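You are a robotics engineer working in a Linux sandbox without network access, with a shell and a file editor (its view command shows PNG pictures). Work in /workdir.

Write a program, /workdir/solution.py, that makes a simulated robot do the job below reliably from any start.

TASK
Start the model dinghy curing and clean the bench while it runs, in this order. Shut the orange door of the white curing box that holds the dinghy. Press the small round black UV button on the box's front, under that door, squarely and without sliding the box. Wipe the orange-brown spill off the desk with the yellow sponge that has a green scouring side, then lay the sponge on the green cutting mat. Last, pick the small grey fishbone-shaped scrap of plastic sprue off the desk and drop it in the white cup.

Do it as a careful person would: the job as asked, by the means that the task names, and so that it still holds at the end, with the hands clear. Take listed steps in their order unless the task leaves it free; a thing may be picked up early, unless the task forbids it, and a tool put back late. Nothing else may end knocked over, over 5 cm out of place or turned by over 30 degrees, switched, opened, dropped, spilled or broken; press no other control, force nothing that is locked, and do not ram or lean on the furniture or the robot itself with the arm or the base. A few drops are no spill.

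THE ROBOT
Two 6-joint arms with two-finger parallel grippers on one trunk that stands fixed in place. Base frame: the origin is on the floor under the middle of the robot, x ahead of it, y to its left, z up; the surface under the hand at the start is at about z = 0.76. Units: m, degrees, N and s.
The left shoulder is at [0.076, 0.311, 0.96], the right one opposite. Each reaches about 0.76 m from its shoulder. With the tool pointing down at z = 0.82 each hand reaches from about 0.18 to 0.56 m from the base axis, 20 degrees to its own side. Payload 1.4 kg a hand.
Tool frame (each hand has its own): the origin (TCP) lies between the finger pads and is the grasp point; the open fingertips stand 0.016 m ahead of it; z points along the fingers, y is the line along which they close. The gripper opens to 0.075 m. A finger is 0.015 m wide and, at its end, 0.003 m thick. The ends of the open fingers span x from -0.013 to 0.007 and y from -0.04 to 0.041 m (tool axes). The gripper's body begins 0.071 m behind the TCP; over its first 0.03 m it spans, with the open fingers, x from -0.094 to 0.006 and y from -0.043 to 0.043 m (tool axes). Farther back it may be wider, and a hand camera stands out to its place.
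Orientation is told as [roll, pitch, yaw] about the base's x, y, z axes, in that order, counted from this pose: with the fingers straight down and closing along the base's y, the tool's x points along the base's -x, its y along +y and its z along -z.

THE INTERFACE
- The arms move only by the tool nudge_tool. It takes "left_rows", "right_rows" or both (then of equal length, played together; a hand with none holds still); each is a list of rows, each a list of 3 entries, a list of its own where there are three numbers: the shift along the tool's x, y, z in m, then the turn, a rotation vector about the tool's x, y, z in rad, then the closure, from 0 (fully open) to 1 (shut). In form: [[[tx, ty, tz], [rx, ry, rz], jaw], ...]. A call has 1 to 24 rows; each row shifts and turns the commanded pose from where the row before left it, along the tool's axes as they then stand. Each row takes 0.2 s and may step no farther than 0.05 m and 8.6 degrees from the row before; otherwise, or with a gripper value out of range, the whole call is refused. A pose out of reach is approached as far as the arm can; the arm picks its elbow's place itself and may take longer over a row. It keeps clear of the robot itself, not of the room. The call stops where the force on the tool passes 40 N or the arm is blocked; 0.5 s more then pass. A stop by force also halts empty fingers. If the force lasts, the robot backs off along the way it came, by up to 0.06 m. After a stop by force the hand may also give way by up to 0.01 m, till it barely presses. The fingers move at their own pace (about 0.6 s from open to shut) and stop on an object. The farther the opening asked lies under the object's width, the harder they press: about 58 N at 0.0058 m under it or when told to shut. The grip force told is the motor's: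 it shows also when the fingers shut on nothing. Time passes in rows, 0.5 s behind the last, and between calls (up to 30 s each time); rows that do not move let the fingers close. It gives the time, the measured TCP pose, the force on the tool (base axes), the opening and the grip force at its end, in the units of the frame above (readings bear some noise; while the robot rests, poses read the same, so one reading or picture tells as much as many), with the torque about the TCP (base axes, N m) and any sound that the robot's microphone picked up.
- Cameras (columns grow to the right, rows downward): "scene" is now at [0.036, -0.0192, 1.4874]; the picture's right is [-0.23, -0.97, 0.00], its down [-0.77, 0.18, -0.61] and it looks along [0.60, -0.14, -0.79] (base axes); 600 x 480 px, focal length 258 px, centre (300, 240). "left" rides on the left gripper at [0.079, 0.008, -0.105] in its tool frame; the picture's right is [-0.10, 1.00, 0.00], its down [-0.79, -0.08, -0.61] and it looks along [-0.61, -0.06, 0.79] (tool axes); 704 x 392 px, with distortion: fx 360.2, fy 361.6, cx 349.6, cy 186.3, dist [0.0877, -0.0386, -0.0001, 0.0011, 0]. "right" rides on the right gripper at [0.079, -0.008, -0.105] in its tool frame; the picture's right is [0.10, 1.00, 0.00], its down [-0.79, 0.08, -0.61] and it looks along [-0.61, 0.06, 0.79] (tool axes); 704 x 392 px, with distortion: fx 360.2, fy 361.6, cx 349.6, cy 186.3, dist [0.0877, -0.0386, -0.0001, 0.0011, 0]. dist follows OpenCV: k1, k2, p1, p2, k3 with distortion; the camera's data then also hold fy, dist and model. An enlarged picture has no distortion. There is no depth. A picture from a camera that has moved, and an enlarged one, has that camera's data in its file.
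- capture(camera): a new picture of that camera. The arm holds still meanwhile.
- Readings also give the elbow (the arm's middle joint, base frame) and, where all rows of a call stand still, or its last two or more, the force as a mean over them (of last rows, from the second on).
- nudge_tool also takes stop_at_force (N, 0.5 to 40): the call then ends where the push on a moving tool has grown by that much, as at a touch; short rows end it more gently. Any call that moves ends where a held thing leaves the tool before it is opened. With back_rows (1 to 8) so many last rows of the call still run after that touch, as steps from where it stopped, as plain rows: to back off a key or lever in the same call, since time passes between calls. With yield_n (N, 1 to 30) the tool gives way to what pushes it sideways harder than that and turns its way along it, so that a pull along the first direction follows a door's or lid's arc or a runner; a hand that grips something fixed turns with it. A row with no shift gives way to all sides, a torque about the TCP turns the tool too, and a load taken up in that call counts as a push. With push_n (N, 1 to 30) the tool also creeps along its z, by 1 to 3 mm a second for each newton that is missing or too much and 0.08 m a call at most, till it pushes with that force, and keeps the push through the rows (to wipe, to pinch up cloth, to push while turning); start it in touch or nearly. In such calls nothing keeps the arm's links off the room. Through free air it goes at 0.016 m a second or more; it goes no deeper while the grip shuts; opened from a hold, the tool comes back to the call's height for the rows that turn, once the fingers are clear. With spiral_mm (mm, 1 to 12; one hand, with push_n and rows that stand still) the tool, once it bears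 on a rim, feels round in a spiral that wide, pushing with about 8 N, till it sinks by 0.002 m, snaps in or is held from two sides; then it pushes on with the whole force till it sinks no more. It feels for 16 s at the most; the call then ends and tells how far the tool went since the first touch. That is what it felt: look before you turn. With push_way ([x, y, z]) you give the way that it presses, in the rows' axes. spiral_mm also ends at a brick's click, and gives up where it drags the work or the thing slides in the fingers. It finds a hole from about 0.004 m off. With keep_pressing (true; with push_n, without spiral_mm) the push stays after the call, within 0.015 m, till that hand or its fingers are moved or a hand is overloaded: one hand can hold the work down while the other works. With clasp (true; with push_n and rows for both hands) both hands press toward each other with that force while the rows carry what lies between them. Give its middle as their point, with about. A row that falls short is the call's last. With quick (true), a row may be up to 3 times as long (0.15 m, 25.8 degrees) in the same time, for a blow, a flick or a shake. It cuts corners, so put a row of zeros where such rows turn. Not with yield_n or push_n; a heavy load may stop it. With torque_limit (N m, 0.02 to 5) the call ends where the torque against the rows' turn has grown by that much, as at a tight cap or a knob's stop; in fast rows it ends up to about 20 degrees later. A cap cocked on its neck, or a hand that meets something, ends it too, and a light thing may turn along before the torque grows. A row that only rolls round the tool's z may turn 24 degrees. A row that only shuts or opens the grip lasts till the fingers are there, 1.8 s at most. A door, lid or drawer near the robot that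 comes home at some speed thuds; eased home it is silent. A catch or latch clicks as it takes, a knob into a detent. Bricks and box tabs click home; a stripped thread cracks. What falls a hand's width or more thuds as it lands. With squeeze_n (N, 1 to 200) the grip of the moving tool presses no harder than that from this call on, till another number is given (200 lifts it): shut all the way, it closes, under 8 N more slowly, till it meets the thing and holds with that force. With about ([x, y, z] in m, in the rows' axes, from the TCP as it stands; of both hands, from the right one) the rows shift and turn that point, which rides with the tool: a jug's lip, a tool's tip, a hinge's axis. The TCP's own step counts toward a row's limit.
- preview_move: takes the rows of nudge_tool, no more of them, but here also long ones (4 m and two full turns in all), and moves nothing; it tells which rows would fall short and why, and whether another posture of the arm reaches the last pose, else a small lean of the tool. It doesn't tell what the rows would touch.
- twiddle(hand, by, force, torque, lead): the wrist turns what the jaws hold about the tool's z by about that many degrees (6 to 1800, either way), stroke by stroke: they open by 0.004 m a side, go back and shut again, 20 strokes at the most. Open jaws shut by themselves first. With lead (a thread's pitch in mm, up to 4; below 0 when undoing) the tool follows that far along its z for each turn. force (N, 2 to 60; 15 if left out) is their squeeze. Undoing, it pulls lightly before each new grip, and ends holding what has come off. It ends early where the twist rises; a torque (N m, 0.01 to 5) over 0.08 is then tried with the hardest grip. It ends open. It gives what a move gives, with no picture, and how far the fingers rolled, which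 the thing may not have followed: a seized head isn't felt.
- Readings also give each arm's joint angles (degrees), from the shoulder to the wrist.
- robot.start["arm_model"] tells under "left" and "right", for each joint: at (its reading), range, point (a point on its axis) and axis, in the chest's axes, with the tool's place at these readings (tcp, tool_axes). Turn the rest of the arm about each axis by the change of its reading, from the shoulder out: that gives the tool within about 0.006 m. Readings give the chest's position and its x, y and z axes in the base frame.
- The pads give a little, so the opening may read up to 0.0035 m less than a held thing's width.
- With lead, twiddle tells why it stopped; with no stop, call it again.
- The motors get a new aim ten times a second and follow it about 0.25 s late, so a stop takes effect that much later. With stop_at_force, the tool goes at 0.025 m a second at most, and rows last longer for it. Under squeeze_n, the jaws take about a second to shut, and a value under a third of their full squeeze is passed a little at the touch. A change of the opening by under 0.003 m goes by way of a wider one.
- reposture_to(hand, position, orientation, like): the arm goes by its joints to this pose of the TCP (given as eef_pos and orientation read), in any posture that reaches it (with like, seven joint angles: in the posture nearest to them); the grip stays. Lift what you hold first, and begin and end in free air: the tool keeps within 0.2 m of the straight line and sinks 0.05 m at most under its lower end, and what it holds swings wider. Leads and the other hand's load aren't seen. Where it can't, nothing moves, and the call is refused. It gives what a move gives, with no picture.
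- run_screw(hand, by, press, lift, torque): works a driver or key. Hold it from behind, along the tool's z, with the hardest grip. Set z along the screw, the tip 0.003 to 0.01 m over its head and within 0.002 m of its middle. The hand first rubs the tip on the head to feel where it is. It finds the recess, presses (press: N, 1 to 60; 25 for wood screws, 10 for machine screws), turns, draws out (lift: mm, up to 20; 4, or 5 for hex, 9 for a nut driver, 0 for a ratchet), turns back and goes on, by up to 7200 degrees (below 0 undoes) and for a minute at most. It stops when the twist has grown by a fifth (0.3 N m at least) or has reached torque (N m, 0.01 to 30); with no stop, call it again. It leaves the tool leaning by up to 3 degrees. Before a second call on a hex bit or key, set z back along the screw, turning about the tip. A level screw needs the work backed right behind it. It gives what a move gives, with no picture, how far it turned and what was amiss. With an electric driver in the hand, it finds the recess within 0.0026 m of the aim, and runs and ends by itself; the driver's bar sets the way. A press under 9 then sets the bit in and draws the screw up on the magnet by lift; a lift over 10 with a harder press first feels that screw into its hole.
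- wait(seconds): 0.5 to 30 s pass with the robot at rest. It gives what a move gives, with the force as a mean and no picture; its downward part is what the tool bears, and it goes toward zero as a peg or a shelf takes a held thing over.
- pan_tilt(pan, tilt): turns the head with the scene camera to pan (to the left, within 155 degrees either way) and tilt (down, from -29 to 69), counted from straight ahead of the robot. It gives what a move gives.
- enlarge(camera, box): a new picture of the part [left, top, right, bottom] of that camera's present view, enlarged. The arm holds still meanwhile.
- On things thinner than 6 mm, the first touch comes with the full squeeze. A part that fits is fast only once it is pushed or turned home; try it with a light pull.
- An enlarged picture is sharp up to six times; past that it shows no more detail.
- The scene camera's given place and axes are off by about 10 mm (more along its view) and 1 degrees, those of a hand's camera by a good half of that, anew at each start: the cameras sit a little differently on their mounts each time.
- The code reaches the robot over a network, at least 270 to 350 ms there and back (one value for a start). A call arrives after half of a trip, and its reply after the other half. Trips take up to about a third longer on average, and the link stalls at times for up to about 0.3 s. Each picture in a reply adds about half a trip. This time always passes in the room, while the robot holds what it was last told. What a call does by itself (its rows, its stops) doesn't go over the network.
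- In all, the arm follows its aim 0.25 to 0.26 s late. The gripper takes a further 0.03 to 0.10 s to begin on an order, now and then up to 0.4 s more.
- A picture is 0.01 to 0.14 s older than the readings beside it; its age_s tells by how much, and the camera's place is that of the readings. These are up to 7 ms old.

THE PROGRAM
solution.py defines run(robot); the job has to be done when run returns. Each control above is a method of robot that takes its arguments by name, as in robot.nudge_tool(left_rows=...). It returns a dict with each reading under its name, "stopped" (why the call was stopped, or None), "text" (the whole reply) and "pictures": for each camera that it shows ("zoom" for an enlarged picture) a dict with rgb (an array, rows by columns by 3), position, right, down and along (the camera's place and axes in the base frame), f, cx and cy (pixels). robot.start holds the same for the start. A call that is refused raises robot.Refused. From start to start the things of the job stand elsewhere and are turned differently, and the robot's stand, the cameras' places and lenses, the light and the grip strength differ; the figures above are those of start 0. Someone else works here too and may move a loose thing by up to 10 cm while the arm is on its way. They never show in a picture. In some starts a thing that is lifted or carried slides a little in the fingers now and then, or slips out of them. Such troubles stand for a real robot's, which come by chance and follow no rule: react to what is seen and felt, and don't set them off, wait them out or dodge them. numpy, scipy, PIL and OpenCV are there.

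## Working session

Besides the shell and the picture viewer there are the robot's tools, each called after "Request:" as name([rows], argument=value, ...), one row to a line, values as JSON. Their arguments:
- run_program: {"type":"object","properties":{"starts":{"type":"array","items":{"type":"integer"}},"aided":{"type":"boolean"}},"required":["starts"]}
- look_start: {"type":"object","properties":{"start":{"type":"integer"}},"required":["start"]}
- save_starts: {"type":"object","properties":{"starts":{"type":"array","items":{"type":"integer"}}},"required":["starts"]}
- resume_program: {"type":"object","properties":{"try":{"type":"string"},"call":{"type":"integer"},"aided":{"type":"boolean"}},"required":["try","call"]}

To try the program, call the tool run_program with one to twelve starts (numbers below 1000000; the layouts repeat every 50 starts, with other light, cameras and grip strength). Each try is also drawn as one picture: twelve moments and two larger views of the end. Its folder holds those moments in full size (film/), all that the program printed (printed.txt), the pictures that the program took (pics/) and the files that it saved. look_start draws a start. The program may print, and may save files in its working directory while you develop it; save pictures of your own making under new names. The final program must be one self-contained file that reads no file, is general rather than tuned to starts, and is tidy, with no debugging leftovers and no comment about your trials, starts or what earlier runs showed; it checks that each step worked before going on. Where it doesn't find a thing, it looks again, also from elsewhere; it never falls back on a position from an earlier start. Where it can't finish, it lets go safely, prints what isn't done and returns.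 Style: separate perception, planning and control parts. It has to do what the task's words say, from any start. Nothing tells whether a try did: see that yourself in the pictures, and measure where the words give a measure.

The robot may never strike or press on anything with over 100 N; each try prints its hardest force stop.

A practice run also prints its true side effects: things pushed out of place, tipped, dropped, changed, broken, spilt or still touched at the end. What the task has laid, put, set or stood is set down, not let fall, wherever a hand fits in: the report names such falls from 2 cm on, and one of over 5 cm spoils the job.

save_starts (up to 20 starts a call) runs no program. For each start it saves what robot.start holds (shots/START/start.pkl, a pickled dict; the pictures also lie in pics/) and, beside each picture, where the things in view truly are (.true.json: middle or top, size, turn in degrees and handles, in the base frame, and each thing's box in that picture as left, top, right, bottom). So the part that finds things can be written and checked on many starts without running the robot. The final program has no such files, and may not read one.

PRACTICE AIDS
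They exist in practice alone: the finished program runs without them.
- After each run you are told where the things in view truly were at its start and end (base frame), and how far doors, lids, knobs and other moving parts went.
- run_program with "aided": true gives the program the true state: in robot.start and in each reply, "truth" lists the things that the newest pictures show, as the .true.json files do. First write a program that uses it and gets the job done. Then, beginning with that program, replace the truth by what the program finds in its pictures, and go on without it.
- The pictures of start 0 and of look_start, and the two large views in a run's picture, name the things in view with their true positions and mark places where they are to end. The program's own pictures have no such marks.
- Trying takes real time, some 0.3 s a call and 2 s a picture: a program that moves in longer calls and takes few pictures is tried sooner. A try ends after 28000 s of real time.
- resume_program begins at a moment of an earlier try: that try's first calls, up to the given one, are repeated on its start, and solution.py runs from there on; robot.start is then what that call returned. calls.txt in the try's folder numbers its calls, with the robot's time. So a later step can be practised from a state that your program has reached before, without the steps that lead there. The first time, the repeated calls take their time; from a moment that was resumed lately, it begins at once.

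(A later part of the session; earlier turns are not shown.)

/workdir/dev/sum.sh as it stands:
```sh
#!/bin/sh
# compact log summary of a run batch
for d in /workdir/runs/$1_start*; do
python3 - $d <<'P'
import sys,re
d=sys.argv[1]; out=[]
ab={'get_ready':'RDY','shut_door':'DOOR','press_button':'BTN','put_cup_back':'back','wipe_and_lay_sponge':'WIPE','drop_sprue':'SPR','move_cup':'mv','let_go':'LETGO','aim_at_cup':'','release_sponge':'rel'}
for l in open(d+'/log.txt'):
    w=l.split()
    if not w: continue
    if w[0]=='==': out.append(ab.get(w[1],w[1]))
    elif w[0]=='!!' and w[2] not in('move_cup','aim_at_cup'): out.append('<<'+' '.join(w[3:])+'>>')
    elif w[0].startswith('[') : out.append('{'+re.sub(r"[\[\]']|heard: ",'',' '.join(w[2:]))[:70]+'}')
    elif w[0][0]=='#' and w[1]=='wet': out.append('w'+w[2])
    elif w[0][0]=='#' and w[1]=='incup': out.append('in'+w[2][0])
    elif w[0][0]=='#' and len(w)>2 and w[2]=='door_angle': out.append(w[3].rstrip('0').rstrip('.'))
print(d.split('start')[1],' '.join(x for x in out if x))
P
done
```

Request:
run_program(starts=[270,300,301,303,305,307,308,311,312,318,322,325])

```text
start 270: the program ran to its end; ended at 318 s after 178 calls; force stops 0; side effects: none; picture: runs/042_start270/film.png
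truly, at the start (base frame, m): curing box door middle [0.566, 0.204, 0.881], turned to 50.0 degrees (shut 0.0, open 110.0); curing box start button middle [0.648, 0.105, 0.787], slid to -0.0 (shut 0.0, open 0.002); sponge middle [0.374, -0.019, 0.776]; work mat top [0.45, -0.23, 0.763], turned -90.0 degrees; scrap sprue middle [0.32, 0.266, 0.762], turned -177.0 degrees; mixing cup middle [0.58, 0.004, 0.79], turned 0.0 degrees; work mat middle [0.45, -0.23, 0.761], turned -90.0 degrees
truly, at the end (base frame, m): curing box door middle [0.646, 0.166, 0.881], turned to 0.0 degrees (shut 0.0, open 110.0); curing box start button middle [0.648, 0.105, 0.787], slid to -0.0 (shut 0.0, open 0.002); sponge middle [0.444, -0.227, 0.779]; work mat top [0.45, -0.23, 0.763], turned -90.0 degrees; scrap sprue middle [0.585, -0.002, 0.788], turned 146.0 degrees; mixing cup middle [0.583, 0.0, 0.79], turned 0.0 degrees; spare rudder middle [0.4, -0.83, 0.762], turned -90.0 degrees
truly, parts that move: curing box door turns from 0 (shut) to 110 (open) degrees: 50 at the start, -0 to 50 on the way, 0 at the end; curing box start button slides from 0 (shut) to 2 (open) mm: -0 at the start, -0 to 1.5 on the way, -0 at the end; parts scale tare button slides from 0 (shut) to 2 (open) mm: -0 at the start, -0 to -0 on the way, -0 at the end; charger start button slides from 0 (shut) to 2 (open) mm: -0 at the start, -0 to -0 on the way, -0 at the end
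All done.

start 300: the program ran to its end; ended at 328 s after 178 calls; force stops 0; side effects: none; picture: runs/042_start300/film.png
truly, at the start (base frame, m): curing box door middle [0.616, 0.154, 0.881], turned to 50.0 degrees (shut 0.0, open 110.0); curing box start button middle [0.698, 0.055, 0.787], slid to -0.0 (shut 0.0, open 0.002); sponge middle [0.512, -0.048, 0.776]; work mat top [0.5, -0.28, 0.763], turned -90.0 degrees; scrap sprue middle [0.511, 0.146, 0.762], turned 154.0 degrees; mixing cup middle [0.633, -0.037, 0.79], turned -126.0 degrees; work mat middle [0.5, -0.28, 0.761], turned -90.0 degrees
truly, at the end (base frame, m): curing box door middle [0.696, 0.116, 0.881], turned to 0.0 degrees (shut 0.0, open 110.0); curing box start button middle [0.698, 0.055, 0.787], slid to -0.0 (shut 0.0, open 0.002); sponge middle [0.468, -0.204, 0.779]; work mat top [0.5, -0.28, 0.763], turned -90.0 degrees; scrap sprue middle [0.641, -0.038, 0.788], turned 154.0 degrees; mixing cup middle [0.638, -0.038, 0.79], turned -127.0 degrees; work mat middle [0.5, -0.28, 0.761], turned -90.0 degrees
truly, parts that move: curing box door turns from 0 (shut) to 110 (open) degrees: 50 at the start, -0 to 50 on the way, 0 at the end; curing box start button slides from 0 (shut) to 2 (open) mm: -0 at the start, -0 to 1.5 on the way, -0 at the end; parts scale tare button slides from 0 (shut) to 2 (open) mm: -0 at the start, -0 to -0 on the way, -0 at the end; charger start button slides from 0 (shut) to 2 (open) mm: -0 at the start, -0 to -0 on the way, -0 at the end
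All done.

start 301: the program ran to its end; ended at 294 s after 158 calls; force stops 0; side effects: none; picture: runs/042_start301/film.png
truly, at the start (base frame, m): curing box door middle [0.616, 0.254, 0.881], turned to 50.0 degrees (shut 0.0, open 110.0); sponge middle [0.343, 0.03, 0.776]; work mat top [0.5, -0.18, 0.763], turned -90.0 degrees; scrap sprue middle [0.333, 0.267, 0.762], turned -109.0 degrees; mixing cup middle [0.449, 0.031, 0.79], turned -159.0 degrees; work mat middle [0.5, -0.18, 0.761], turned -90.0 degrees
truly, at the end (base frame, m): curing box door middle [0.696, 0.216, 0.881], turned to 0.0 degrees (shut 0.0, open 110.0); sponge middle [0.465, -0.101, 0.779]; work mat top [0.5, -0.18, 0.763], turned -90.0 degrees; scrap sprue middle [0.448, 0.029, 0.788], turned 82.0 degrees; mixing cup middle [0.45, 0.031, 0.79], turned -159.0 degrees; spare rudder middle [0.45, -0.78, 0.762], turned -90.0 degrees
truly, parts that move: curing box door turns from 0 (shut) to 110 (open) degrees: 50 at the start, -0 to 50 on the way, 0 at the end; curing box start button slides from 0 (shut) to 2 (open) mm: -0 at the start, -0 to 1.5 on the way, -0 at the end; parts scale tare button slides from 0 (shut) to 2 (open) mm: -0 at the start, -0 to -0 on the way, -0 at the end; charger start button slides from 0 (shut) to 2 (open) mm: -0 at the start, -0 to -0 on the way, -0 at the end
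All done.

start 303: the program ran to its end; ended at 338 s after 185 calls; force stops 0; side effects: none; picture: runs/042_start303/film.png
truly, at the start (base frame, m): curing box door middle [0.566, 0.204, 0.881], turned to 50.0 degrees (shut 0.0, open 110.0); curing box start button middle [0.648, 0.105, 0.787], slid to -0.0 (shut 0.0, open 0.002); sponge middle [0.292, 0.013, 0.776]; work mat top [0.45, -0.23, 0.763], turned -90.0 degrees; scrap sprue middle [0.452, 0.167, 0.762], turned 32.0 degrees; mixing cup middle [0.511, 0.001, 0.79], turned -102.0 degrees; work mat middle [0.45, -0.23, 0.761], turned -90.0 degrees
truly, at the end (base frame, m): curing box door middle [0.646, 0.166, 0.881], turned to 0.0 degrees (shut 0.0, open 110.0); curing box start button middle [0.648, 0.105, 0.787], slid to -0.0 (shut 0.0, open 0.002); sponge middle [0.417, -0.156, 0.779]; work mat top [0.45, -0.23, 0.763], turned -90.0 degrees; scrap sprue middle [0.47, 0.037, 0.788], turned 66.0 degrees; mixing cup middle [0.469, 0.035, 0.79], turned -101.0 degrees; spare rudder middle [0.4, -0.83, 0.762], turned -90.0 degrees
truly, parts that move: curing box door turns from 0 (shut) to 110 (open) degrees: 50 at the start, -0 to 50 on the way, 0 at the end; curing box start button slides from 0 (shut) to 2 (open) mm: -0 at the start, -0 to 1.5 on the way, -0 at the end; parts scale tare button slides from 0 (shut) to 2 (open) mm: -0 at the start, -0 to -0 on the way, -0 at the end; charger start button slides from 0 (shut) to 2 (open) mm: -0 at the start, -0 to -0 on the way, -0 at the end
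Trouble: the cup is not where it was
All done.

start 305: the program ran to its end; ended at 236 s after 126 calls; force stops 0; side effects: none; picture: runs/042_start305/film.png
truly, at the start (base frame, m): curing box door middle [0.616, 0.254, 0.881], turned to 50.0 degrees (shut 0.0, open 110.0); curing box start button middle [0.698, 0.155, 0.787], slid to -0.0 (shut 0.0, open 0.002); sponge middle [0.482, 0.068, 0.776]; work mat top [0.5, -0.18, 0.763], turned -90.0 degrees; scrap sprue middle [0.435, 0.275, 0.762], turned -142.0 degrees; mixing cup middle [0.648, 0.001, 0.79], turned 165.0 degrees; work mat middle [0.5, -0.18, 0.761], turned -90.0 degrees
truly, at the end (base frame, m): curing box door middle [0.696, 0.216, 0.881], turned to 0.0 degrees (shut 0.0, open 110.0); curing box start button middle [0.698, 0.155, 0.787], slid to -0.0 (shut 0.0, open 0.002); sponge middle [0.469, -0.101, 0.779]; work mat top [0.5, -0.18, 0.763], turned -90.0 degrees; scrap sprue middle [0.65, -0.001, 0.788], turned 162.0 degrees; mixing cup middle [0.648, 0.001, 0.79], turned 165.0 degrees; spare rudder middle [0.45, -0.78, 0.762], turned -90.0 degrees
truly, parts that move: curing box door turns from 0 (shut) to 110 (open) degrees: 50 at the start, -0 to 50 on the way, 0 at the end; curing box start button slides from 0 (shut) to 2 (open) mm: -0 at the start, -0 to 1.3 on the way, -0 at the end; parts scale tare button slides from 0 (shut) to 2 (open) mm: -0 at the start, -0 to -0 on the way, -0 at the end; charger start button slides from 0 (shut) to 2 (open) mm: -0 at the start, -0 to -0 on the way, -0 at the end
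All done.

start 307: the program ran to its end; ended at 264 s after 140 calls; force stops 0; side effects: none; picture: runs/042_start307/film.png
truly, at the start (base frame, m): curing box door middle [0.516, 0.154, 0.881], turned to 50.0 degrees (shut 0.0, open 110.0); sponge middle [0.306, -0.069, 0.776]; work mat top [0.4, -0.28, 0.763], turned -90.0 degrees; scrap sprue middle [0.384, 0.079, 0.762], turned -81.0 degrees; mixing cup middle [0.555, -0.099, 0.79], turned 106.0 degrees; work mat middle [0.4, -0.28, 0.761], turned -90.0 degrees
truly, at the end (base frame, m): curing box door middle [0.596, 0.116, 0.881], turned to 0.0 degrees (shut 0.0, open 110.0); curing box start button middle [0.598, 0.055, 0.787], slid to -0.0 (shut 0.0, open 0.002); sponge middle [0.403, -0.276, 0.779]; work mat top [0.4, -0.28, 0.763], turned -90.0 degrees; scrap sprue middle [0.558, -0.099, 0.788], turned 52.0 degrees; mixing cup middle [0.555, -0.1, 0.79], turned 107.0 degrees; work mat middle [0.4, -0.28, 0.761], turned -90.0 degrees
truly, parts that move: curing box door turns from 0 (shut) to 110 (open) degrees: 50 at the start, -0 to 50 on the way, 0 at the end; curing box start button slides from 0 (shut) to 2 (open) mm: -0 at the start, -0 to 1.5 on the way, -0 at the end; parts scale tare button slides from 0 (shut) to 2 (open) mm: -0 at the start, -0 to -0 on the way, -0 at the end; charger start button slides from 0 (shut) to 2 (open) mm: -0 at the start, -0 to -0 on the way, -0 at the end
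All done.

start 308: the program ran to its end; ended at 313 s after 174 calls; force stops 0; side effects: none; picture: runs/042_start308/film.png
truly, at the start (base frame, m): curing box door middle [0.616, 0.254, 0.881], turned to 50.0 degrees (shut 0.0, open 110.0); curing box start button middle [0.698, 0.155, 0.787], slid to -0.0 (shut 0.0, open 0.002); sponge middle [0.427, 0.076, 0.776]; work mat top [0.5, -0.18, 0.763], turned -90.0 degrees; scrap sprue middle [0.387, 0.313, 0.762], turned -105.0 degrees; mixing cup middle [0.617, 0.124, 0.79], turned 96.0 degrees; work mat middle [0.5, -0.18, 0.761], turned -90.0 degrees; sanding block middle [0.73, -0.37, 0.773], turned -5.0 degrees
truly, at the end (base frame, m): curing box door middle [0.696, 0.216, 0.881], turned to 0.0 degrees (shut 0.0, open 110.0); curing box start button middle [0.698, 0.155, 0.787], slid to -0.0 (shut 0.0, open 0.002); sponge middle [0.462, -0.105, 0.779]; work mat top [0.5, -0.18, 0.763], turned -90.0 degrees; scrap sprue middle [0.622, 0.126, 0.788], turned -139.0 degrees; mixing cup middle [0.62, 0.124, 0.79], turned 96.0 degrees; spare rudder middle [0.45, -0.78, 0.762], turned -90.0 degrees
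truly, parts that move: curing box door turns from 0 (shut) to 110 (open) degrees: 50 at the start, -0 to 50 on the way, 0 at the end; curing box start button slides from 0 (shut) to 2 (open) mm: -0 at the start, -0 to 1.5 on the way, -0 at the end; parts scale tare button slides from 0 (shut) to 2 (open) mm: -0 at the start, -0 to -0 on the way, -0 at the end; charger start button slides from 0 (shut) to 2 (open) mm: -0 at the start, -0 to -0 on the way, -0 at the end
All done.

start 311: the program ran to its end; ended at 329 s after 189 calls; force stops 0; side effects: none; picture: runs/042_start311/film.png
truly, at the start (base frame, m): curing box door middle [0.566, 0.154, 0.881], turned to 50.0 degrees (shut 0.0, open 110.0); sponge middle [0.424, -0.046, 0.776]; work mat top [0.45, -0.28, 0.763], turned -90.0 degrees; scrap sprue middle [0.369, 0.212, 0.762], turned -120.0 degrees; mixing cup middle [0.555, -0.082, 0.79], turned 34.0 degrees; work mat middle [0.45, -0.28, 0.761], turned -90.0 degrees
truly, at the end (base frame, m): curing box door middle [0.646, 0.116, 0.881], turned to 0.0 degrees (shut 0.0, open 110.0); curing box start button middle [0.648, 0.055, 0.787], slid to -0.0 (shut 0.0, open 0.002); sponge middle [0.454, -0.277, 0.779]; work mat top [0.45, -0.28, 0.763], turned -90.0 degrees; scrap sprue middle [0.559, -0.079, 0.788], turned -113.0 degrees; mixing cup middle [0.558, -0.082, 0.79], turned 35.0 degrees; work mat middle [0.45, -0.28, 0.761], turned -90.0 degrees
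truly, parts that move: curing box door turns from 0 (shut) to 110 (open) degrees: 50 at the start, -0 to 50 on the way, 0 at the end; curing box start button slides from 0 (shut) to 2 (open) mm: -0 at the start, -0 to 1.5 on the way, -0 at the end; parts scale tare button slides from 0 (shut) to 2 (open) mm: -0 at the start, -0 to -0 on the way, -0 at the end; charger start button slides from 0 (shut) to 2 (open) mm: -0 at the start, -0 to -0 on the way, -0 at the end
Trouble: the cup is not where it was
All done.

start 312: the program ran to its end; ended at 235 s after 134 calls; force stops 0; side effects: none; picture: runs/042_start312/film.png
truly, at the start (base frame, m): curing box door middle [0.516, 0.204, 0.881], turned to 50.0 degrees (shut 0.0, open 110.0); sponge middle [0.316, -0.017, 0.776]; work mat top [0.4, -0.23, 0.763], turned -90.0 degrees; scrap sprue middle [0.425, 0.202, 0.762], turned -11.0 degrees; mixing cup middle [0.577, -0.092, 0.79], turned -87.0 degrees; work mat middle [0.4, -0.23, 0.761], turned -90.0 degrees
truly, at the end (base frame, m): curing box door middle [0.596, 0.166, 0.881], turned to 0.0 degrees (shut 0.0, open 110.0); sponge middle [0.361, -0.156, 0.779]; work mat top [0.4, -0.23, 0.763], turned -90.0 degrees; scrap sprue middle [0.579, -0.094, 0.788], turned -48.0 degrees; mixing cup middle [0.578, -0.092, 0.79], turned -86.0 degrees; spare rudder middle [0.35, -0.83, 0.762], turned -90.0 degrees; work mat middle [0.4, -0.23, 0.761], turned -90.0 degrees
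truly, parts that move: curing box door turns from 0 (shut) to 110 (open) degrees: 50 at the start, -0 to 50 on the way, 0 at the end; curing box start button slides from 0 (shut) to 2 (open) mm: -0 at the start, -0 to 1.3 on the way, -0 at the end; parts scale tare button slides from 0 (shut) to 2 (open) mm: -0 at the start, -0 to -0 on the way, -0 at the end; charger start button slides from 0 (shut) to 2 (open) mm: -0 at the start, -0 to -0 on the way, -0 at the end
All done.

start 318: the program ran to its end; ended at 323 s after 177 calls; force stops 0; side effects: none; picture: runs/042_start318/film.png
truly, at the start (base frame, m): curing box door middle [0.566, 0.254, 0.881], turned to 50.0 degrees (shut 0.0, open 110.0); sponge middle [0.402, 0.044, 0.776]; work mat top [0.45, -0.18, 0.763], turned -90.0 degrees; scrap sprue middle [0.353, 0.308, 0.762], turned 2.0 degrees; mixing cup middle [0.569, 0.1, 0.79], turned -64.0 degrees; work mat middle [0.45, -0.18, 0.761], turned -90.0 degrees
truly, at the end (base frame, m): curing box door middle [0.646, 0.216, 0.881], turned to 0.0 degrees (shut 0.0, open 110.0); curing box start button middle [0.648, 0.155, 0.787], slid to -0.0 (shut 0.0, open 0.002); sponge middle [0.419, -0.1, 0.779]; work mat top [0.45, -0.18, 0.763], turned -90.0 degrees; scrap sprue middle [0.576, 0.087, 0.792], turned -127.0 degrees; mixing cup middle [0.576, 0.096, 0.79], turned -63.0 degrees; spare rudder middle [0.4, -0.78, 0.762], turned -90.0 degrees
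truly, parts that move: curing box door turns from 0 (shut) to 110 (open) degrees: 50 at the start, -0 to 50 on the way, 0 at the end; curing box start button slides from 0 (shut) to 2 (open) mm: -0 at the start, -0 to 1.5 on the way, -0 at the end; parts scale tare button slides from 0 (shut) to 2 (open) mm: -0 at the start, -0 to -0 on the way, -0 at the end; charger start button slides from 0 (shut) to 2 (open) mm: -0 at the start, -0 to -0 on the way, -0 at the end
All done.

start 322: the program ran to its end; ended at 242 s after 130 calls; force stops 0; side effects: none; picture: runs/042_start322/film.png
truly, at the start (base frame, m): curing box door middle [0.516, 0.204, 0.881], turned to 50.0 degrees (shut 0.0, open 110.0); sponge middle [0.242, -0.036, 0.776]; work mat top [0.4, -0.23, 0.763], turned -90.0 degrees; scrap sprue middle [0.265, 0.238, 0.762], turned -145.0 degrees; mixing cup middle [0.573, -0.035, 0.79], turned 68.0 degrees; work mat middle [0.4, -0.23, 0.761], turned -90.0 degrees; resin dinghy middle [0.69, 0.17, 0.823], turned -90.0 degrees; curing box middle [0.69, 0.17, 0.855], turned -90.0 degrees
truly, at the end (base frame, m): curing box door middle [0.596, 0.166, 0.881], turned to 0.0 degrees (shut 0.0, open 110.0); curing box start button middle [0.598, 0.105, 0.787], slid to -0.0 (shut 0.0, open 0.002); sponge middle [0.398, -0.231, 0.779]; work mat top [0.4, -0.23, 0.763], turned -90.0 degrees; scrap sprue middle [0.575, -0.037, 0.788], turned 103.0 degrees; mixing cup middle [0.574, -0.036, 0.79], turned 68.0 degrees; work mat middle [0.4, -0.23, 0.761], turned -90.0 degrees; spare rudder middle [0.35, -0.83, 0.762], turned -90.0 degrees
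truly, parts that move: curing box door turns from 0 (shut) to 110 (open) degrees: 50 at the start, -0 to 50 on the way, 0 at the end; curing box start button slides from 0 (shut) to 2 (open) mm: -0 at the start, -0 to 1.5 on the way, -0 at the end; parts scale tare button slides from 0 (shut) to 2 (open) mm: -0 at the start, -0 to -0 on the way, -0 at the end; charger start button slides from 0 (shut) to 2 (open) mm: -0 at the start, -0 to -0 on the way, -0 at the end
All done.

start 325: the program ran to its end; ended at 319 s after 179 calls; force stops 0; side effects: none; picture: runs/042_start325/film.png
truly, at the start (base frame, m): curing box door middle [0.616, 0.204, 0.881], turned to 50.0 degrees (shut 0.0, open 110.0); sponge middle [0.365, 0.005, 0.776]; work mat top [0.5, -0.23, 0.763], turned -90.0 degrees; scrap sprue middle [0.526, 0.243, 0.762], turned 82.0 degrees; mixing cup middle [0.642, 0.1, 0.79], turned -75.0 degrees; work mat middle [0.5, -0.23, 0.761], turned -90.0 degrees
truly, at the end (base frame, m): curing box door middle [0.696, 0.166, 0.881], turned to 0.0 degrees (shut 0.0, open 110.0); curing box start button middle [0.698, 0.105, 0.787], slid to -0.0 (shut 0.0, open 0.002); sponge middle [0.46, -0.154, 0.779]; work mat top [0.5, -0.23, 0.763], turned -90.0 degrees; scrap sprue middle [0.655, 0.102, 0.792], turned 53.0 degrees; mixing cup middle [0.646, 0.096, 0.79], turned -75.0 degrees
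truly, parts that move: curing box door turns from 0 (shut) to 110 (open) degrees: 50 at the start, -0 to 50 on the way, 0 at the end; curing box start button slides from 0 (shut) to 2 (open) mm: -0 at the start, -0 to 1.5 on the way, -0 at the end; parts scale tare button slides from 0 (shut) to 2 (open) mm: -0 at the start, -0 to -0 on the way, -0 at the end; charger start button slides from 0 (shut) to 2 (open) mm: -0 at the start, -0 to -0 on the way, -0 at the end
All done.
```

```bash
cd /workdir && ls && ls src dev && wc -l src/*.py && cat dev/build.sh && cp -r src src_bak7 && dev/sum.sh 042 | cut -c1-300
```

```text
dev
pics
runs
shots
solution.py
src
src_bak1
src_bak2
src_bak3
src_bak4
src_bak5
src_bak6
start0
dev:
_lib.py
a2.py
a3.py
a4.py
a5.py
a6.py
a7.py
arms.pkl
b_old.py
base0.py
base1.py
build.sh
cal.pkl
cal2.pkl
collect.py
cups.pkl
data.py
e10.py
e11.py
e2.py
e3.py
e4.py
e5.py
e6.py
e7.py
e8.py
e9.py
exp_grip.py
f2.py
f3.py
f4.py
fake.py
forced.py
full.py
h.png
h2.png
harness.py
heads.pkl
k1.py
kin0.py
lay.py
m0.png
m1.png
m2.png
m3.png
matfit.py
p1.py
p10.py
p11.py
p12.py
p13.py
p2.py
p3.py
p4.py
p5.py
p6.py
p7.py
p8.py
p9.py
q1.py
q2.py
q3.py
q4.py
q5.py
q6.py
q7.py
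r1.py
r10.py
r11.py
r12.py
r13.py
r14.py
r15.py
r16.py
r17.py
r18.py
r19.py
r2.py
r20.py
r21.py
r22.py
r23.py
r24.py
r25.py
r26.py
r27.py
r28.py
r29.py
r3.py
r4.py
r5.py
r6.py
r7.py
r8.py
r9.py
sheet.py
show.py
slip.py
sum.sh
tab.py
tips.py
xlog.py

src:
a_head.py
b_percep.py
c_plan.py
d_ctrl.py
e_job.py
  177 src/a_head.py
  472 src/b_percep.py
  520 src/c_plan.py
  217 src/d_ctrl.py
  504 src/e_job.py
 1890 total
#!/bin/sh
cd /workdir
python3 - "$@" <<'P'
import sys
parts=[open(f'src/{p}.py').read().strip('\n') for p in ('a_head','b_percep','c_plan','d_ctrl','e_job')]
s='\n\n\n'.join(parts)+'\n'
for a in sys.argv[1:]: s+=open(f'dev/{a}.py').read()
open('solution.py','w').write(s); compile(s,'s','exec')
P
270 RDY 50.25 w541 DOOR 50.25 mv DOOR 50.25 12.5 3.25 0.5 0.25 DOOR 0.25 BTN {click} BTN back mv back WIPE w0 rel WIPE w0 SPR SPR inT back LETGO
300 RDY 50 w550 DOOR 50 mv DOOR 50 9 3.75 0.75 0.75 DOOR 0.5 BTN {click} BTN back mv back WIPE w0 rel WIPE w0 SPR SPR inT back LETGO
301 RDY 50 w587 DOOR 50 11.75 2.25 0.5 0.5 DOOR 0.5 BTN {click} BTN back WIPE w0 rel WIPE w0 rel WIPE w0 SPR SPR inT back LETGO
303 RDY 50.25 w588 DOOR 50.25 mv <<the cup is not where it was>> LETGO DOOR 50.25 mv DOOR 50.25 11.25 2.75 0.75 1 DOOR 0.75 BTN {click} BTN back mv back WIPE w0 rel WIPE w0 SPR SPR inT back LETGO
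305 RDY 50 w602 DOOR 50 7 4 0.25 DOOR 0.5 BTN {click} BTN back WIPE w0 rel WIPE w0 SPR SPR inT back LETGO
307 RDY 50 w584 DOOR 50 10.75 3.75 0.75 0.75 DOOR 0.5 BTN {click} BTN back WIPE w15 w0 rel WIPE w0 SPR SPR inT back LETGO
308 RDY 50 w594 DOOR 50 mv DOOR 50 13 3.25 0.25 DOOR 0.25 BTN {click} BTN back mv back WIPE w0 rel WIPE w0 SPR SPR inT back LETGO
311 RDY 50 w595 DOOR 50 mv DOOR 50 10.25 3.25 0.75 0.75 DOOR 0.75 BTN {click} BTN back mv <<the cup is not where it was>> LETGO back mv back WIPE w0 rel WIPE w0 SPR SPR inT back LETGO
312 RDY 49.75 w596 DOOR 49.75 10.5 3.25 0.75 0.75 DOOR 0.5 BTN {click} BTN back WIPE w0 rel WIPE w0 SPR SPR inT back LETGO
318 RDY 49.75 w584 DOOR 49.75 mv DOOR 49.75 9.75 3 0.75 0.75 DOOR 0.75 BTN {click} BTN back mv back WIPE w60 w0 rel WIPE w0 SPR SPR inT back LETGO
322 RDY 49.75 w540 DOOR 49.75 10 3.75 0.5 0.5 DOOR 0 BTN {click} BTN back WIPE w0 rel WIPE w0 SPR SPR inT back LETGO
325 RDY 50.25 w599 DOOR 50.25 mv DOOR 50.25 11.5 2.5 0.75 0.75 DOOR 0.5 BTN {click} BTN back mv back WIPE w0 rel WIPE w0 SPR SPR inT back LETGO
```

```bash
cd /workdir && cat src/a_head.py && sed -n 1,240p src/b_percep.py
```

```text
"""Start the curing box and clean the bench.

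The head camera maps the desk, each arm is calibrated on the cutting mat, and
every grasp or press is aimed once more through the camera of its own hand.

Parts: geometry, perception, planning, control, and the job that uses them.
Units are metres, degrees and newtons. Poses are 4 x 4 matrices in the base frame.
"""
import copy
import itertools
from dataclasses import dataclass, field, replace
from functools import partial

import cv2
import numpy as np
from scipy.optimize import least_squares
from scipy.spatial.transform import Rotation

# =============================================================================
# Geometry
# =============================================================================

UP = np.array([0.0, 0.0, 1.0])
DESK_Z = 0.76
# The front left top corner of the plate that the robot's arms stand on.
STAND_CORNER = (0.155, 0.42, 0.895)

# Sizes of the things. Each has its own frame on the desk, with z up.
MAT_SIZE = np.array([0.22, 0.30, 0.003])
SPONGE_SIZE, SCOURER_THICKNESS = np.array([0.092, 0.062, 0.032]), 0.006
SPRUE_LENGTH, RIB_SPACING = 0.06, 0.021
CUP_RADIUS, CUP_FOOT_RADIUS, CUP_HEIGHT = 0.028, 0.0225, 0.06
# The box's frame is under the middle of its front, with x pointing into it.
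BOX_SIZE = np.array([0.18, 0.20, 0.19])
BUTTON, BUTTON_RADIUS, RING_RADIUS = np.array([-0.004, -0.065, 0.027]), 0.0088, 0.00725
DISPLAY, DISPLAY_HALF = np.array([0.0, 0.01, 0.031]), np.array([0.0295, 0.0105])
HINGE = np.array([-0.003, 0.101, 0.0])
DOOR_WIDTH, DOOR_BOTTOM = 0.20, 0.052
SPILL_GRID = 0.003

# Between the ends of the fingers, in the tool frame: their foremost point, and the middle of their width.
FINGERTIP, PAD_END = np.array([0.004, 0.0, 0.016]), np.array([0.0, 0.0, 0.016])
FULL_OPENING, HAND_CAMERA = 0.075, (0.079, 0.0, -0.105)
TOOL_DOWN = np.diag([-1.0, 1.0, -1.0])


class Trouble(Exception):
    """A try at a step of the job went wrong."""


class DeadEnd(Trouble):
    """Trying the step again would not help."""


def rotation(axes, angles):
    return Rotation.from_euler(axes, angles, degrees=True).as_matrix()


def rigid(turn, place):
    """Poses from rotation matrices and positions (both may be stacked)."""
    turn, place = np.asarray(turn), np.asarray(place)
    pose = np.zeros(np.broadcast_shapes(turn.shape[:-2], place.shape[:-1]) + (4, 4))
    pose[..., :3, :3], pose[..., :3, 3], pose[..., 3, 3] = turn, place, 1.0
    return pose


def on_desk(x, y, yaw=0.0, z=DESK_Z):
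    return rigid(rotation("z", yaw), [x, y, z])


def apply(pose, points):
    return np.asarray(points) @ pose[:3, :3].T + pose[:3, 3]


def shifted(pose, shift):
    return rigid(pose[..., :3, :3], pose[..., :3, 3] + shift)


def yaw_of(pose):
    return np.degrees(np.arctan2(pose[1, 0], pose[0, 0]))


def direction(heading):
    return np.array([np.cos(np.radians(heading)), np.sin(np.radians(heading)), 0.0])


def apart(first, second):
    """Distance along the desk between two poses."""
    return np.linalg.norm(first[:2, 3] - second[:2, 3])


def tool_pose(point, heading, tilt, roll=0.0, tool_point=(0.0, 0.0, 0.0)):
    """Pose with tool_point at point, the fingers leaning by tilt from straight down toward heading."""
    angles = np.stack(np.broadcast_arrays(heading, np.negative(tilt), roll), -1)
    turn = rotation("ZYZ", angles.reshape(-1, 3)).reshape(angles.shape + (3,)) @ TOOL_DOWN
    return rigid(turn, point - turn @ np.asarray(tool_point))


def between(start, end, step=0.02, turn_step=4.0):
    """Poses along the straight way from start (left out) to end."""
    turn = Rotation.from_matrix(start[:3, :3].T @ end[:3, :3]).as_rotvec(degrees=True)
    shift = end[:3, 3] - start[:3, 3]
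    count = int(np.ceil(max(np.linalg.norm(shift) / step, np.linalg.norm(turn) / turn_step, 1.0)))
    part = np.arange(1, count + 1)[:, None] / count
    return rigid(start[:3, :3] @ Rotation.from_rotvec(part * turn, degrees=True).as_matrix(),
                 start[:3, 3] + part * shift)


def door_pose(box, angle):
    """Frame at the hinge: the door runs along -y and its outer face looks along -x."""
    return box @ rigid(rotation("z", -angle), HINGE)


class Arm:
    """Kinematics of one arm. Joints: swing, shoulder, elbow, wrist pitch, wrist yaw, roll."""

    LOW = np.array([-140.0, -88.0, 2.0, -88.0, -88.0, -118.0])
    HIGH = np.array([140.0, 118.0, 175.0, 88.0, 88.0, 118.0])
    SHOULDER_OUT, UPPER, WRIST = 0.02, 0.264, 0.074
    FORE, FORE_BEND = np.hypot(0.245, 0.06), np.arctan2(0.06, 0.245)
    WRIST_TO_TOOL = np.array([0.044, 0.0, 0.1663])

    def __init__(self, side, offsets=np.zeros(6), shift=np.zeros(3)):
        """offsets and shift are what the true joints and base differ by from those read."""
        self.side, self.offsets, self.shift = side, offsets, shift
        self.base = np.array([0.06, 0.3 * side, 0.96]) + shift

    def links(self, joints):
        """Tool poses, and the places of elbow, wrist pitch motor and wrist yaw motor."""
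        swing, shoulder, elbow, pitch, yaw, roll = np.radians(np.atleast_2d(joints) + self.offsets).T
        out = np.stack([np.cos(swing), np.sin(swing), 0 * swing], -1)

        def along(angle):
            return out * np.sin(angle)[:, None] + UP * np.cos(angle)[:, None]

        lean = shoulder + elbow + pitch - np.pi
        at_elbow = self.base + self.SHOULDER_OUT * out + self.UPPER * along(shoulder)
        at_pitch = at_elbow + self.FORE * along(shoulder + elbow - self.FORE_BEND)
        at_wrist = at_pitch - self.WRIST * along(lean)
        turn = (Rotation.from_euler("z", swing[:, None])
                * Rotation.from_euler("YXZ", np.c_[lean, yaw, roll])).as_matrix() @ TOOL_DOWN
        tool = rigid(turn, at_wrist + turn @ self.WRIST_TO_TOOL)
        return tool, at_elbow, at_pitch, at_wrist + 0.055 * along(lean + np.pi / 2)

    def pose(self, joints):
        poses = self.links(joints)[0]
        return poses[0] if np.ndim(joints) == 1 else poses

    def joints(self, poses):
        """Joint angles for tool poses; not-a-number where a pose is too far away."""
        stack = np.reshape(poses, (-1, 4, 4))
        wrist = stack[:, :3, 3] - stack[:, :3, :3] @ self.WRIST_TO_TOOL - self.base
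        swing = np.arctan2(wrist[:, 1], wrist[:, 0])
        local = Rotation.from_euler("z", -swing[:, None]).as_matrix() @ stack[:, :3, :3] @ TOOL_DOWN
        lean = np.arctan2(local[:, 0, 2], local[:, 2, 2])
        yaw = -np.arcsin(np.clip(local[:, 1, 2], -1, 1))
        roll = np.arctan2(local[:, 1, 0], local[:, 1, 1])
        out = np.hypot(wrist[:, 0], wrist[:, 1]) - self.SHOULDER_OUT + self.WRIST * np.sin(lean)
        up = wrist[:, 2] + self.WRIST * np.cos(lean)
        span = np.hypot(out, up)
        with np.errstate(invalid="ignore"):
            shoulder = np.arctan2(out, up) - np.arccos(
                (self.UPPER ** 2 + span ** 2 - self.FORE ** 2) / (2 * self.UPPER * span))
        elbow = np.arctan2(out - self.UPPER * np.sin(shoulder), up - self.UPPER * np.cos(shoulder))
        elbow = (elbow + self.FORE_BEND - shoulder) % (2 * np.pi)
        joints = np.degrees(np.c_[swing, shoulder, elbow, lean - shoulder - elbow + np.pi, yaw, roll])
        joints -= self.offsets
        return joints[0] if np.ndim(poses) == 2 else joints

    def slack(self, joints):
        """Degrees left to the nearest joint limit or to a stretched elbow."""
        joints = np.atleast_2d(joints)
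        room = np.minimum(joints - self.LOW, self.HIGH - joints).min(-1)
        return np.nan_to_num(np.minimum(room, (joints[:, 2] - 30.0) / 2), nan=-90.0)

    def heading_to(self, point):
        return np.degrees(np.arctan2(point[1] - self.base[1], point[0] - self.base[0]))
# =============================================================================
# Perception
# =============================================================================

def camera_pose(picture):
    return rigid(np.column_stack([picture["right"], picture["down"], picture["along"]]), picture["position"])


def ramp(values, zero, one):
    return np.clip((values - zero) / (one - zero), 0.0, 1.0)


def grid(*axes):
    return np.stack(np.meshgrid(*axes, indexing="ij"), -1)


def pick(image, pixels, outside=0.0):
    """Values of an image at an array of pixels (two axes, then column and row)."""
    return cv2.remap(np.asarray(image, np.float32), np.asarray(pixels, np.float32), None, cv2.INTER_LINEAR,
                     borderMode=cv2.BORDER_CONSTANT, borderValue=outside)


def meet_level(camera, rays, height):
    """Where rays of a camera meet the level plane at that height."""
    way = rays @ camera[:3, :3].T
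    return camera[:3, 3] + way * ((height - camera[2, 3]) / np.minimum(way[..., 2:], -1e-3))


def largest_patch(mask):
    count, labels, stats, _ = cv2.connectedComponentsWithStats(mask.astype(np.uint8))
    return labels == 1 + np.argmax(stats[1:, cv2.CC_STAT_AREA]) if count > 1 else mask.astype(bool)


class View:
    """A picture and its camera's pose. Colours are logarithms, counted from the desk's wood."""

    def __init__(self, picture, pose):
        self.pose, self.rgb = pose, np.asarray(picture["rgb"])
        self.focal = np.array([picture["f"], picture.get("fy", picture["f"])])
        self.centre = np.array([picture["cx"], picture["cy"]]) - 0.5
        self.lens = np.array(picture.get("dist", np.zeros(5)), float)
        red, green, blue = np.moveaxis(np.log(cv2.GaussianBlur(self.rgb.astype(np.float32), (0, 0), 0.6) + 8), -1, 0)
        colours = np.stack([(red + green + blue) / 3, green - red, blue - green])
        desk = grid(np.arange(0.22, 0.75, 0.005), np.arange(-0.5, 0.33, 0.005), [DESK_Z])[:, :, 0]
        seen = np.array([self.sample(channel, desk).ravel() for channel in colours]).T
        seen = seen[(seen[:, 1] < -0.02) & (seen[:, 2] > -0.3) & (seen[:, 0] > 4.3)]
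        wood = np.median(seen, axis=0) if len(seen) > 30 else np.array([5.15, -0.13, -0.04])
        self.light, self.green, self.blue = colours - wood[:, None, None].astype(np.float32)

    def seen_from(self, pose):
        other = copy.copy(self)
        other.pose = pose
        return other

    def project(self, points):
        """Pixels (column, row) of points; far outside the picture for those behind the camera."""
        local = (np.asarray(points) - self.pose[:3, 3]) @ self.pose[:3, :3]
        flat = np.clip(local[..., :2] / np.maximum(local[..., 2:], 1e-6), -1.3, 1.3)
        square = (flat ** 2).sum(-1, keepdims=True)
        return self.centre + self.focal * flat * (1 + square * (self.lens[0] + square * self.lens[1]))

    def rays(self, pixels):
        """Directions of pixels in the camera's own axes."""
        flat = bent = (np.asarray(pixels) - self.centre) / self.focal
        for _ in range(5):
            square = (flat ** 2).sum(-1, keepdims=True)
            flat = bent / (1 + square * (self.lens[0] + square * self.lens[1]))
        return np.concatenate([flat, np.ones_like(flat[..., :1])], -1)

    def sample(self, image, points, outside=0.0):
        return pick(image, self.project(points), outside)


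# ---- The mat, and calibration on it -----------------------------------------

def mat_outline(view):
    """Rays to points on the mat's edge, where it borders on bare wood."""
    teal = (view.green > 0.3) & (view.green + 2.8 * view.blue > 0.0) & (view.blue < 0.08)
    teal = cv2.morphologyEx(teal.astype(np.uint8), cv2.MORPH_CLOSE, np.ones((3, 3), np.uint8))
    patch = largest_patch(cv2.morphologyEx(teal, cv2.MORPH_OPEN, np.ones((3, 3), np.uint8)))
    if patch.sum() < 1500:
        raise Trouble("the mat is not to be seen")
    contours, _ = cv2.findContours(patch.astype(np.uint8), cv2.RETR_EXTERNAL, cv2.CHAIN_APPROX_NONE)
    edge = max(contours, key=len)[:, 0].astype(float)
    along = np.roll(edge, -5, 0) - np.roll(edge, 5, 0)
    outward = np.c_[-along[:, 1], along[:, 0]] / np.maximum(np.linalg.norm(along, axis=1, keepdims=True), 1)
    steps = np.arange(-3.5, 3.6, 0.5)
    across = edge[:, None] + steps[:, None] * outward[:, None]
    red = pick(view.rgb[..., 0], across)
    rise = np.clip(np.diff(red), 0, None) ** 2
    middle = rise @ (steps[1:] - 0.25) / (rise.sum(1) + 1e-6)
    green, blue, light = (pick(image, across, 9.0)[:, -1] for image in (view.green, view.blue, view.light))
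    on_wood = (np.abs(green) < 0.15) & (np.abs(blue) < 0.15) & (np.abs(light) < 0.45)
    if on_wood.sum() < 100:
        raise Trouble("the mat's edge is not to be seen")
    return view.rays((edge + middle[:, None] * outward)[on_wood][::3])


def mat_misfit(rays, camera, mat):
    """How far outside the mat's outline each ray passes."""
    local = np.linalg.inv(mat) @ camera
    return np.minimum(*((np.abs(meet_level(local, rays, height)[:, :2]) - MAT_SIZE[:2] / 2).max(1)
                        for height in (0.0, MAT_SIZE[2])))


def fit(misfit, spread):
    """Unknowns, each expected within its spread of zero, that bring most of the misfits (m) to zero."""
    unknowns = np.zeros(len(spread))
    for tolerance in (0.02, 0.004, 0.001):
        def residuals(change):
            scaled = misfit((unknowns + change) * spread) / tolerance
            return np.r_[np.sign(scaled) * np.sqrt(np.log1p(scaled ** 2)) * 12 / np.sqrt(len(scaled)),
                         unknowns + change]
        unknowns = unknowns + least_squares(residuals, np.zeros(len(spread)), max_nfev=30).x
    return unknowns * spread, np.median(np.abs(misfit(unknowns * spread)))


def rough_mat(view):
    points = meet_level(view.pose, mat_outline(view), DESK_Z)
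    (x, y), sides, angle = cv2.minAreaRect(points[:, :2].astype(np.float32))
    return on_desk(x, y, (angle + 90.0 * (sides[0] > sides[1]) + 90.0) % 180.0 - 90.0)


def calibrate_head(view, mat):
    """The camera's true pose within its told one, and the mat's pose."""
    def poses(unknowns):
        return (rigid(rotation("xyz", unknowns[:3]), unknowns[3:6]), mat @ on_desk(*unknowns[6:], z=0.0))

    def misfit(unknowns):
        correction, moved_mat = poses(unknowns)
        return mat_misfit(rays, view.pose @ correction, moved_mat)

    rays = mat_outline(view)
    unknowns, error = fit(misfit, np.array([1.0, 1.0, 1.0, 0.01, 0.01, 0.02, 0.2, 0.2, 20.0]))
    if error > 0.0015:
        raise Trouble("the green patch is not shaped like the mat")
    return poses(unknowns)


# ---- Things, found by laying probe points of their shape over the picture -----

def placed(points, places):
    """Points of a thing's frame, for each of the places (x, y, z, yaw)."""
    cos, sin = np.cos(np.radians(places[:, 3:])), np.sin(np.radians(places[:, 3:]))
    x, y, z = np.asarray(points).T
    return np.stack([cos * x - sin * y, sin * x + cos * y, z + 0 * cos], -1) + places[:, None, :3]


def spots(around, reach, step):
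    """A square grid of points on the desk."""
    offsets = np.arange(-reach, reach + step / 2, step)
    return grid(around[0] + offsets, around[1] + offsets, [DESK_Z])[:, :, 0]


def turned_places(points, yaws):
    return np.c_[np.repeat(points, len(yaws), 0), np.tile(yaws, len(points))]


def facing_away(places, eye):
    """The places, each turned so that its x points away from the eye."""
    return np.c_[places[:, :3], np.degrees(np.arctan2(places[:, 1] - eye[1], places[:, 0] - eye[0]))]


def refine_place(view, score, place, step, turn_step, near):
    """The best score on ever finer grids round a place, and where it is reached.

    From near by a thing's size tells its distance, so its height is left free.
    """
    sight = (place[:3] - view.pose[:3, 3]) / np.linalg.norm(place[:3] - view.pose[:3, 3])
    axes = [view.pose[:3, 0], np.cross(sight, view.pose[:3, 0]), 3 * sight] if near else np.eye(3)[:2]
    axes = [[*(step * axis), 0.0] for axis in axes] + [[0.0, 0.0, 0.0, turn_step]] * (turn_step > 0)
    counts = grid(*[np.arange(-2, 3)] * len(axes)).reshape(-1, len(axes))
    moves = counts[np.argsort(np.abs(counts).sum(1))] @ axes
    for scale in (1.0, 1.0, 0.5, 0.5, 0.25, 0.12):
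        scores = score(place + scale * moves)
        place = place + scale * moves[np.argmax(scores)]
    return scores.max(), place


def best_place(view, score, places, step, turn_step, near=False, rivals=1):
    """The pose that scores best, and its score. So many rival places, well apart, are refined."""
    if not len(places):
        return None, -np.inf
    scores = np.concatenate([score(places[first:first + 2000]) for first in range(0, len(places), 2000)])
    fits = []
    for _ in range(rivals):
        place = places[np.argmax(scores)]
        fits.append(refine_place(view, score, place, step, turn_step, near))
        scores[np.linalg.norm(places[:, :3] - place[:3], axis=1) < 0.008] = -np.inf
    value, (x, y, z, yaw) = max(fits, key=lambda found: found[0])
    return on_desk(x, y, yaw, z), value


def contrast(view, image, inside, outside, places):
    """By how much the image is brighter at each inside probe than at its outside partner."""
    return np.nan_to_num(view.sample(image, placed(inside, places), np.nan)
                         - view.sample(image, placed(outside, places), np.nan))


def rectangle_probes(half, margin):
    """Points along the sides of a rectangle that is grown by margin; the corners are left out."""
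    along = np.linspace(-0.75, 0.75, 7)
    return np.array([point for sign in (-1, 1) for part in along
                     for point in ([sign * (half[0] + margin), part * half[1], 0.0],
                                   [part * half[0], sign * (half[1] + margin), 0.0])])


def find_sponge(view, around, reach, near=False):
    """The sponge, by the outline of its green side."""
    green = ramp(view.green, 0.15, 0.4) * ramp(view.green + 2.8 * view.blue, 0.05, -0.1)
    margins, top = (0.0008, 0.002, 0.005), SPONGE_SIZE[2] * UP
    inside, outside = (np.vstack([rectangle_probes(SPONGE_SIZE / 2, sign * margin) + top for margin in margins])
                       for sign in (-1, 1))

    def greenness(points, places):
        return np.minimum(*(view.sample(green, placed(points - drop * UP, places), np.nan)
                            for drop in (0.0, SCOURER_THICKNESS)))

    def score(places):
        return np.nan_to_num(greenness(inside, places) - greenness(outside, places)).mean(1)

    points = spots(around, reach, 0.005)
    points = points[view.sample(green, points + top) > 0.5]
    pose, value = best_place(view, score, turned_places(points, np.arange(-90, 90, 10)), 0.002, 4.0, near)
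    return pose if value > 0.45 else None


def find_sprue(view, around, reach, near=False):
    """The sprue: a spine and three ribs that are bluer than the wood on both their sides."""
    cool = np.clip(view.green + view.blue, -0.1, 0.3)
    spine = [(x, 0.0, 0.002) for x in (-0.027, -0.016, -0.011, -0.006, 0.006, 0.01, 0.014, 0.027)]
    ribs = [(x, y, 0.002) for x in (-0.021, 0.0, 0.021) for y in (-0.011, -0.006, 0.006, 0.011)]
    bones = np.array(spine + ribs)
    aside = np.array([(0.0, 0.004, 0.0)] * len(spine) + [(0.004, 0.0, 0.0)] * len(ribs))

    def score(places):
        on, left, right = (view.sample(cool, placed(bones + side * aside, places)) for side in (0, -1, 1))
        ridge = on - np.maximum(left, right)
        return (np.minimum(ridge, 0.06) + 0.3 * ridge).mean(1)
```

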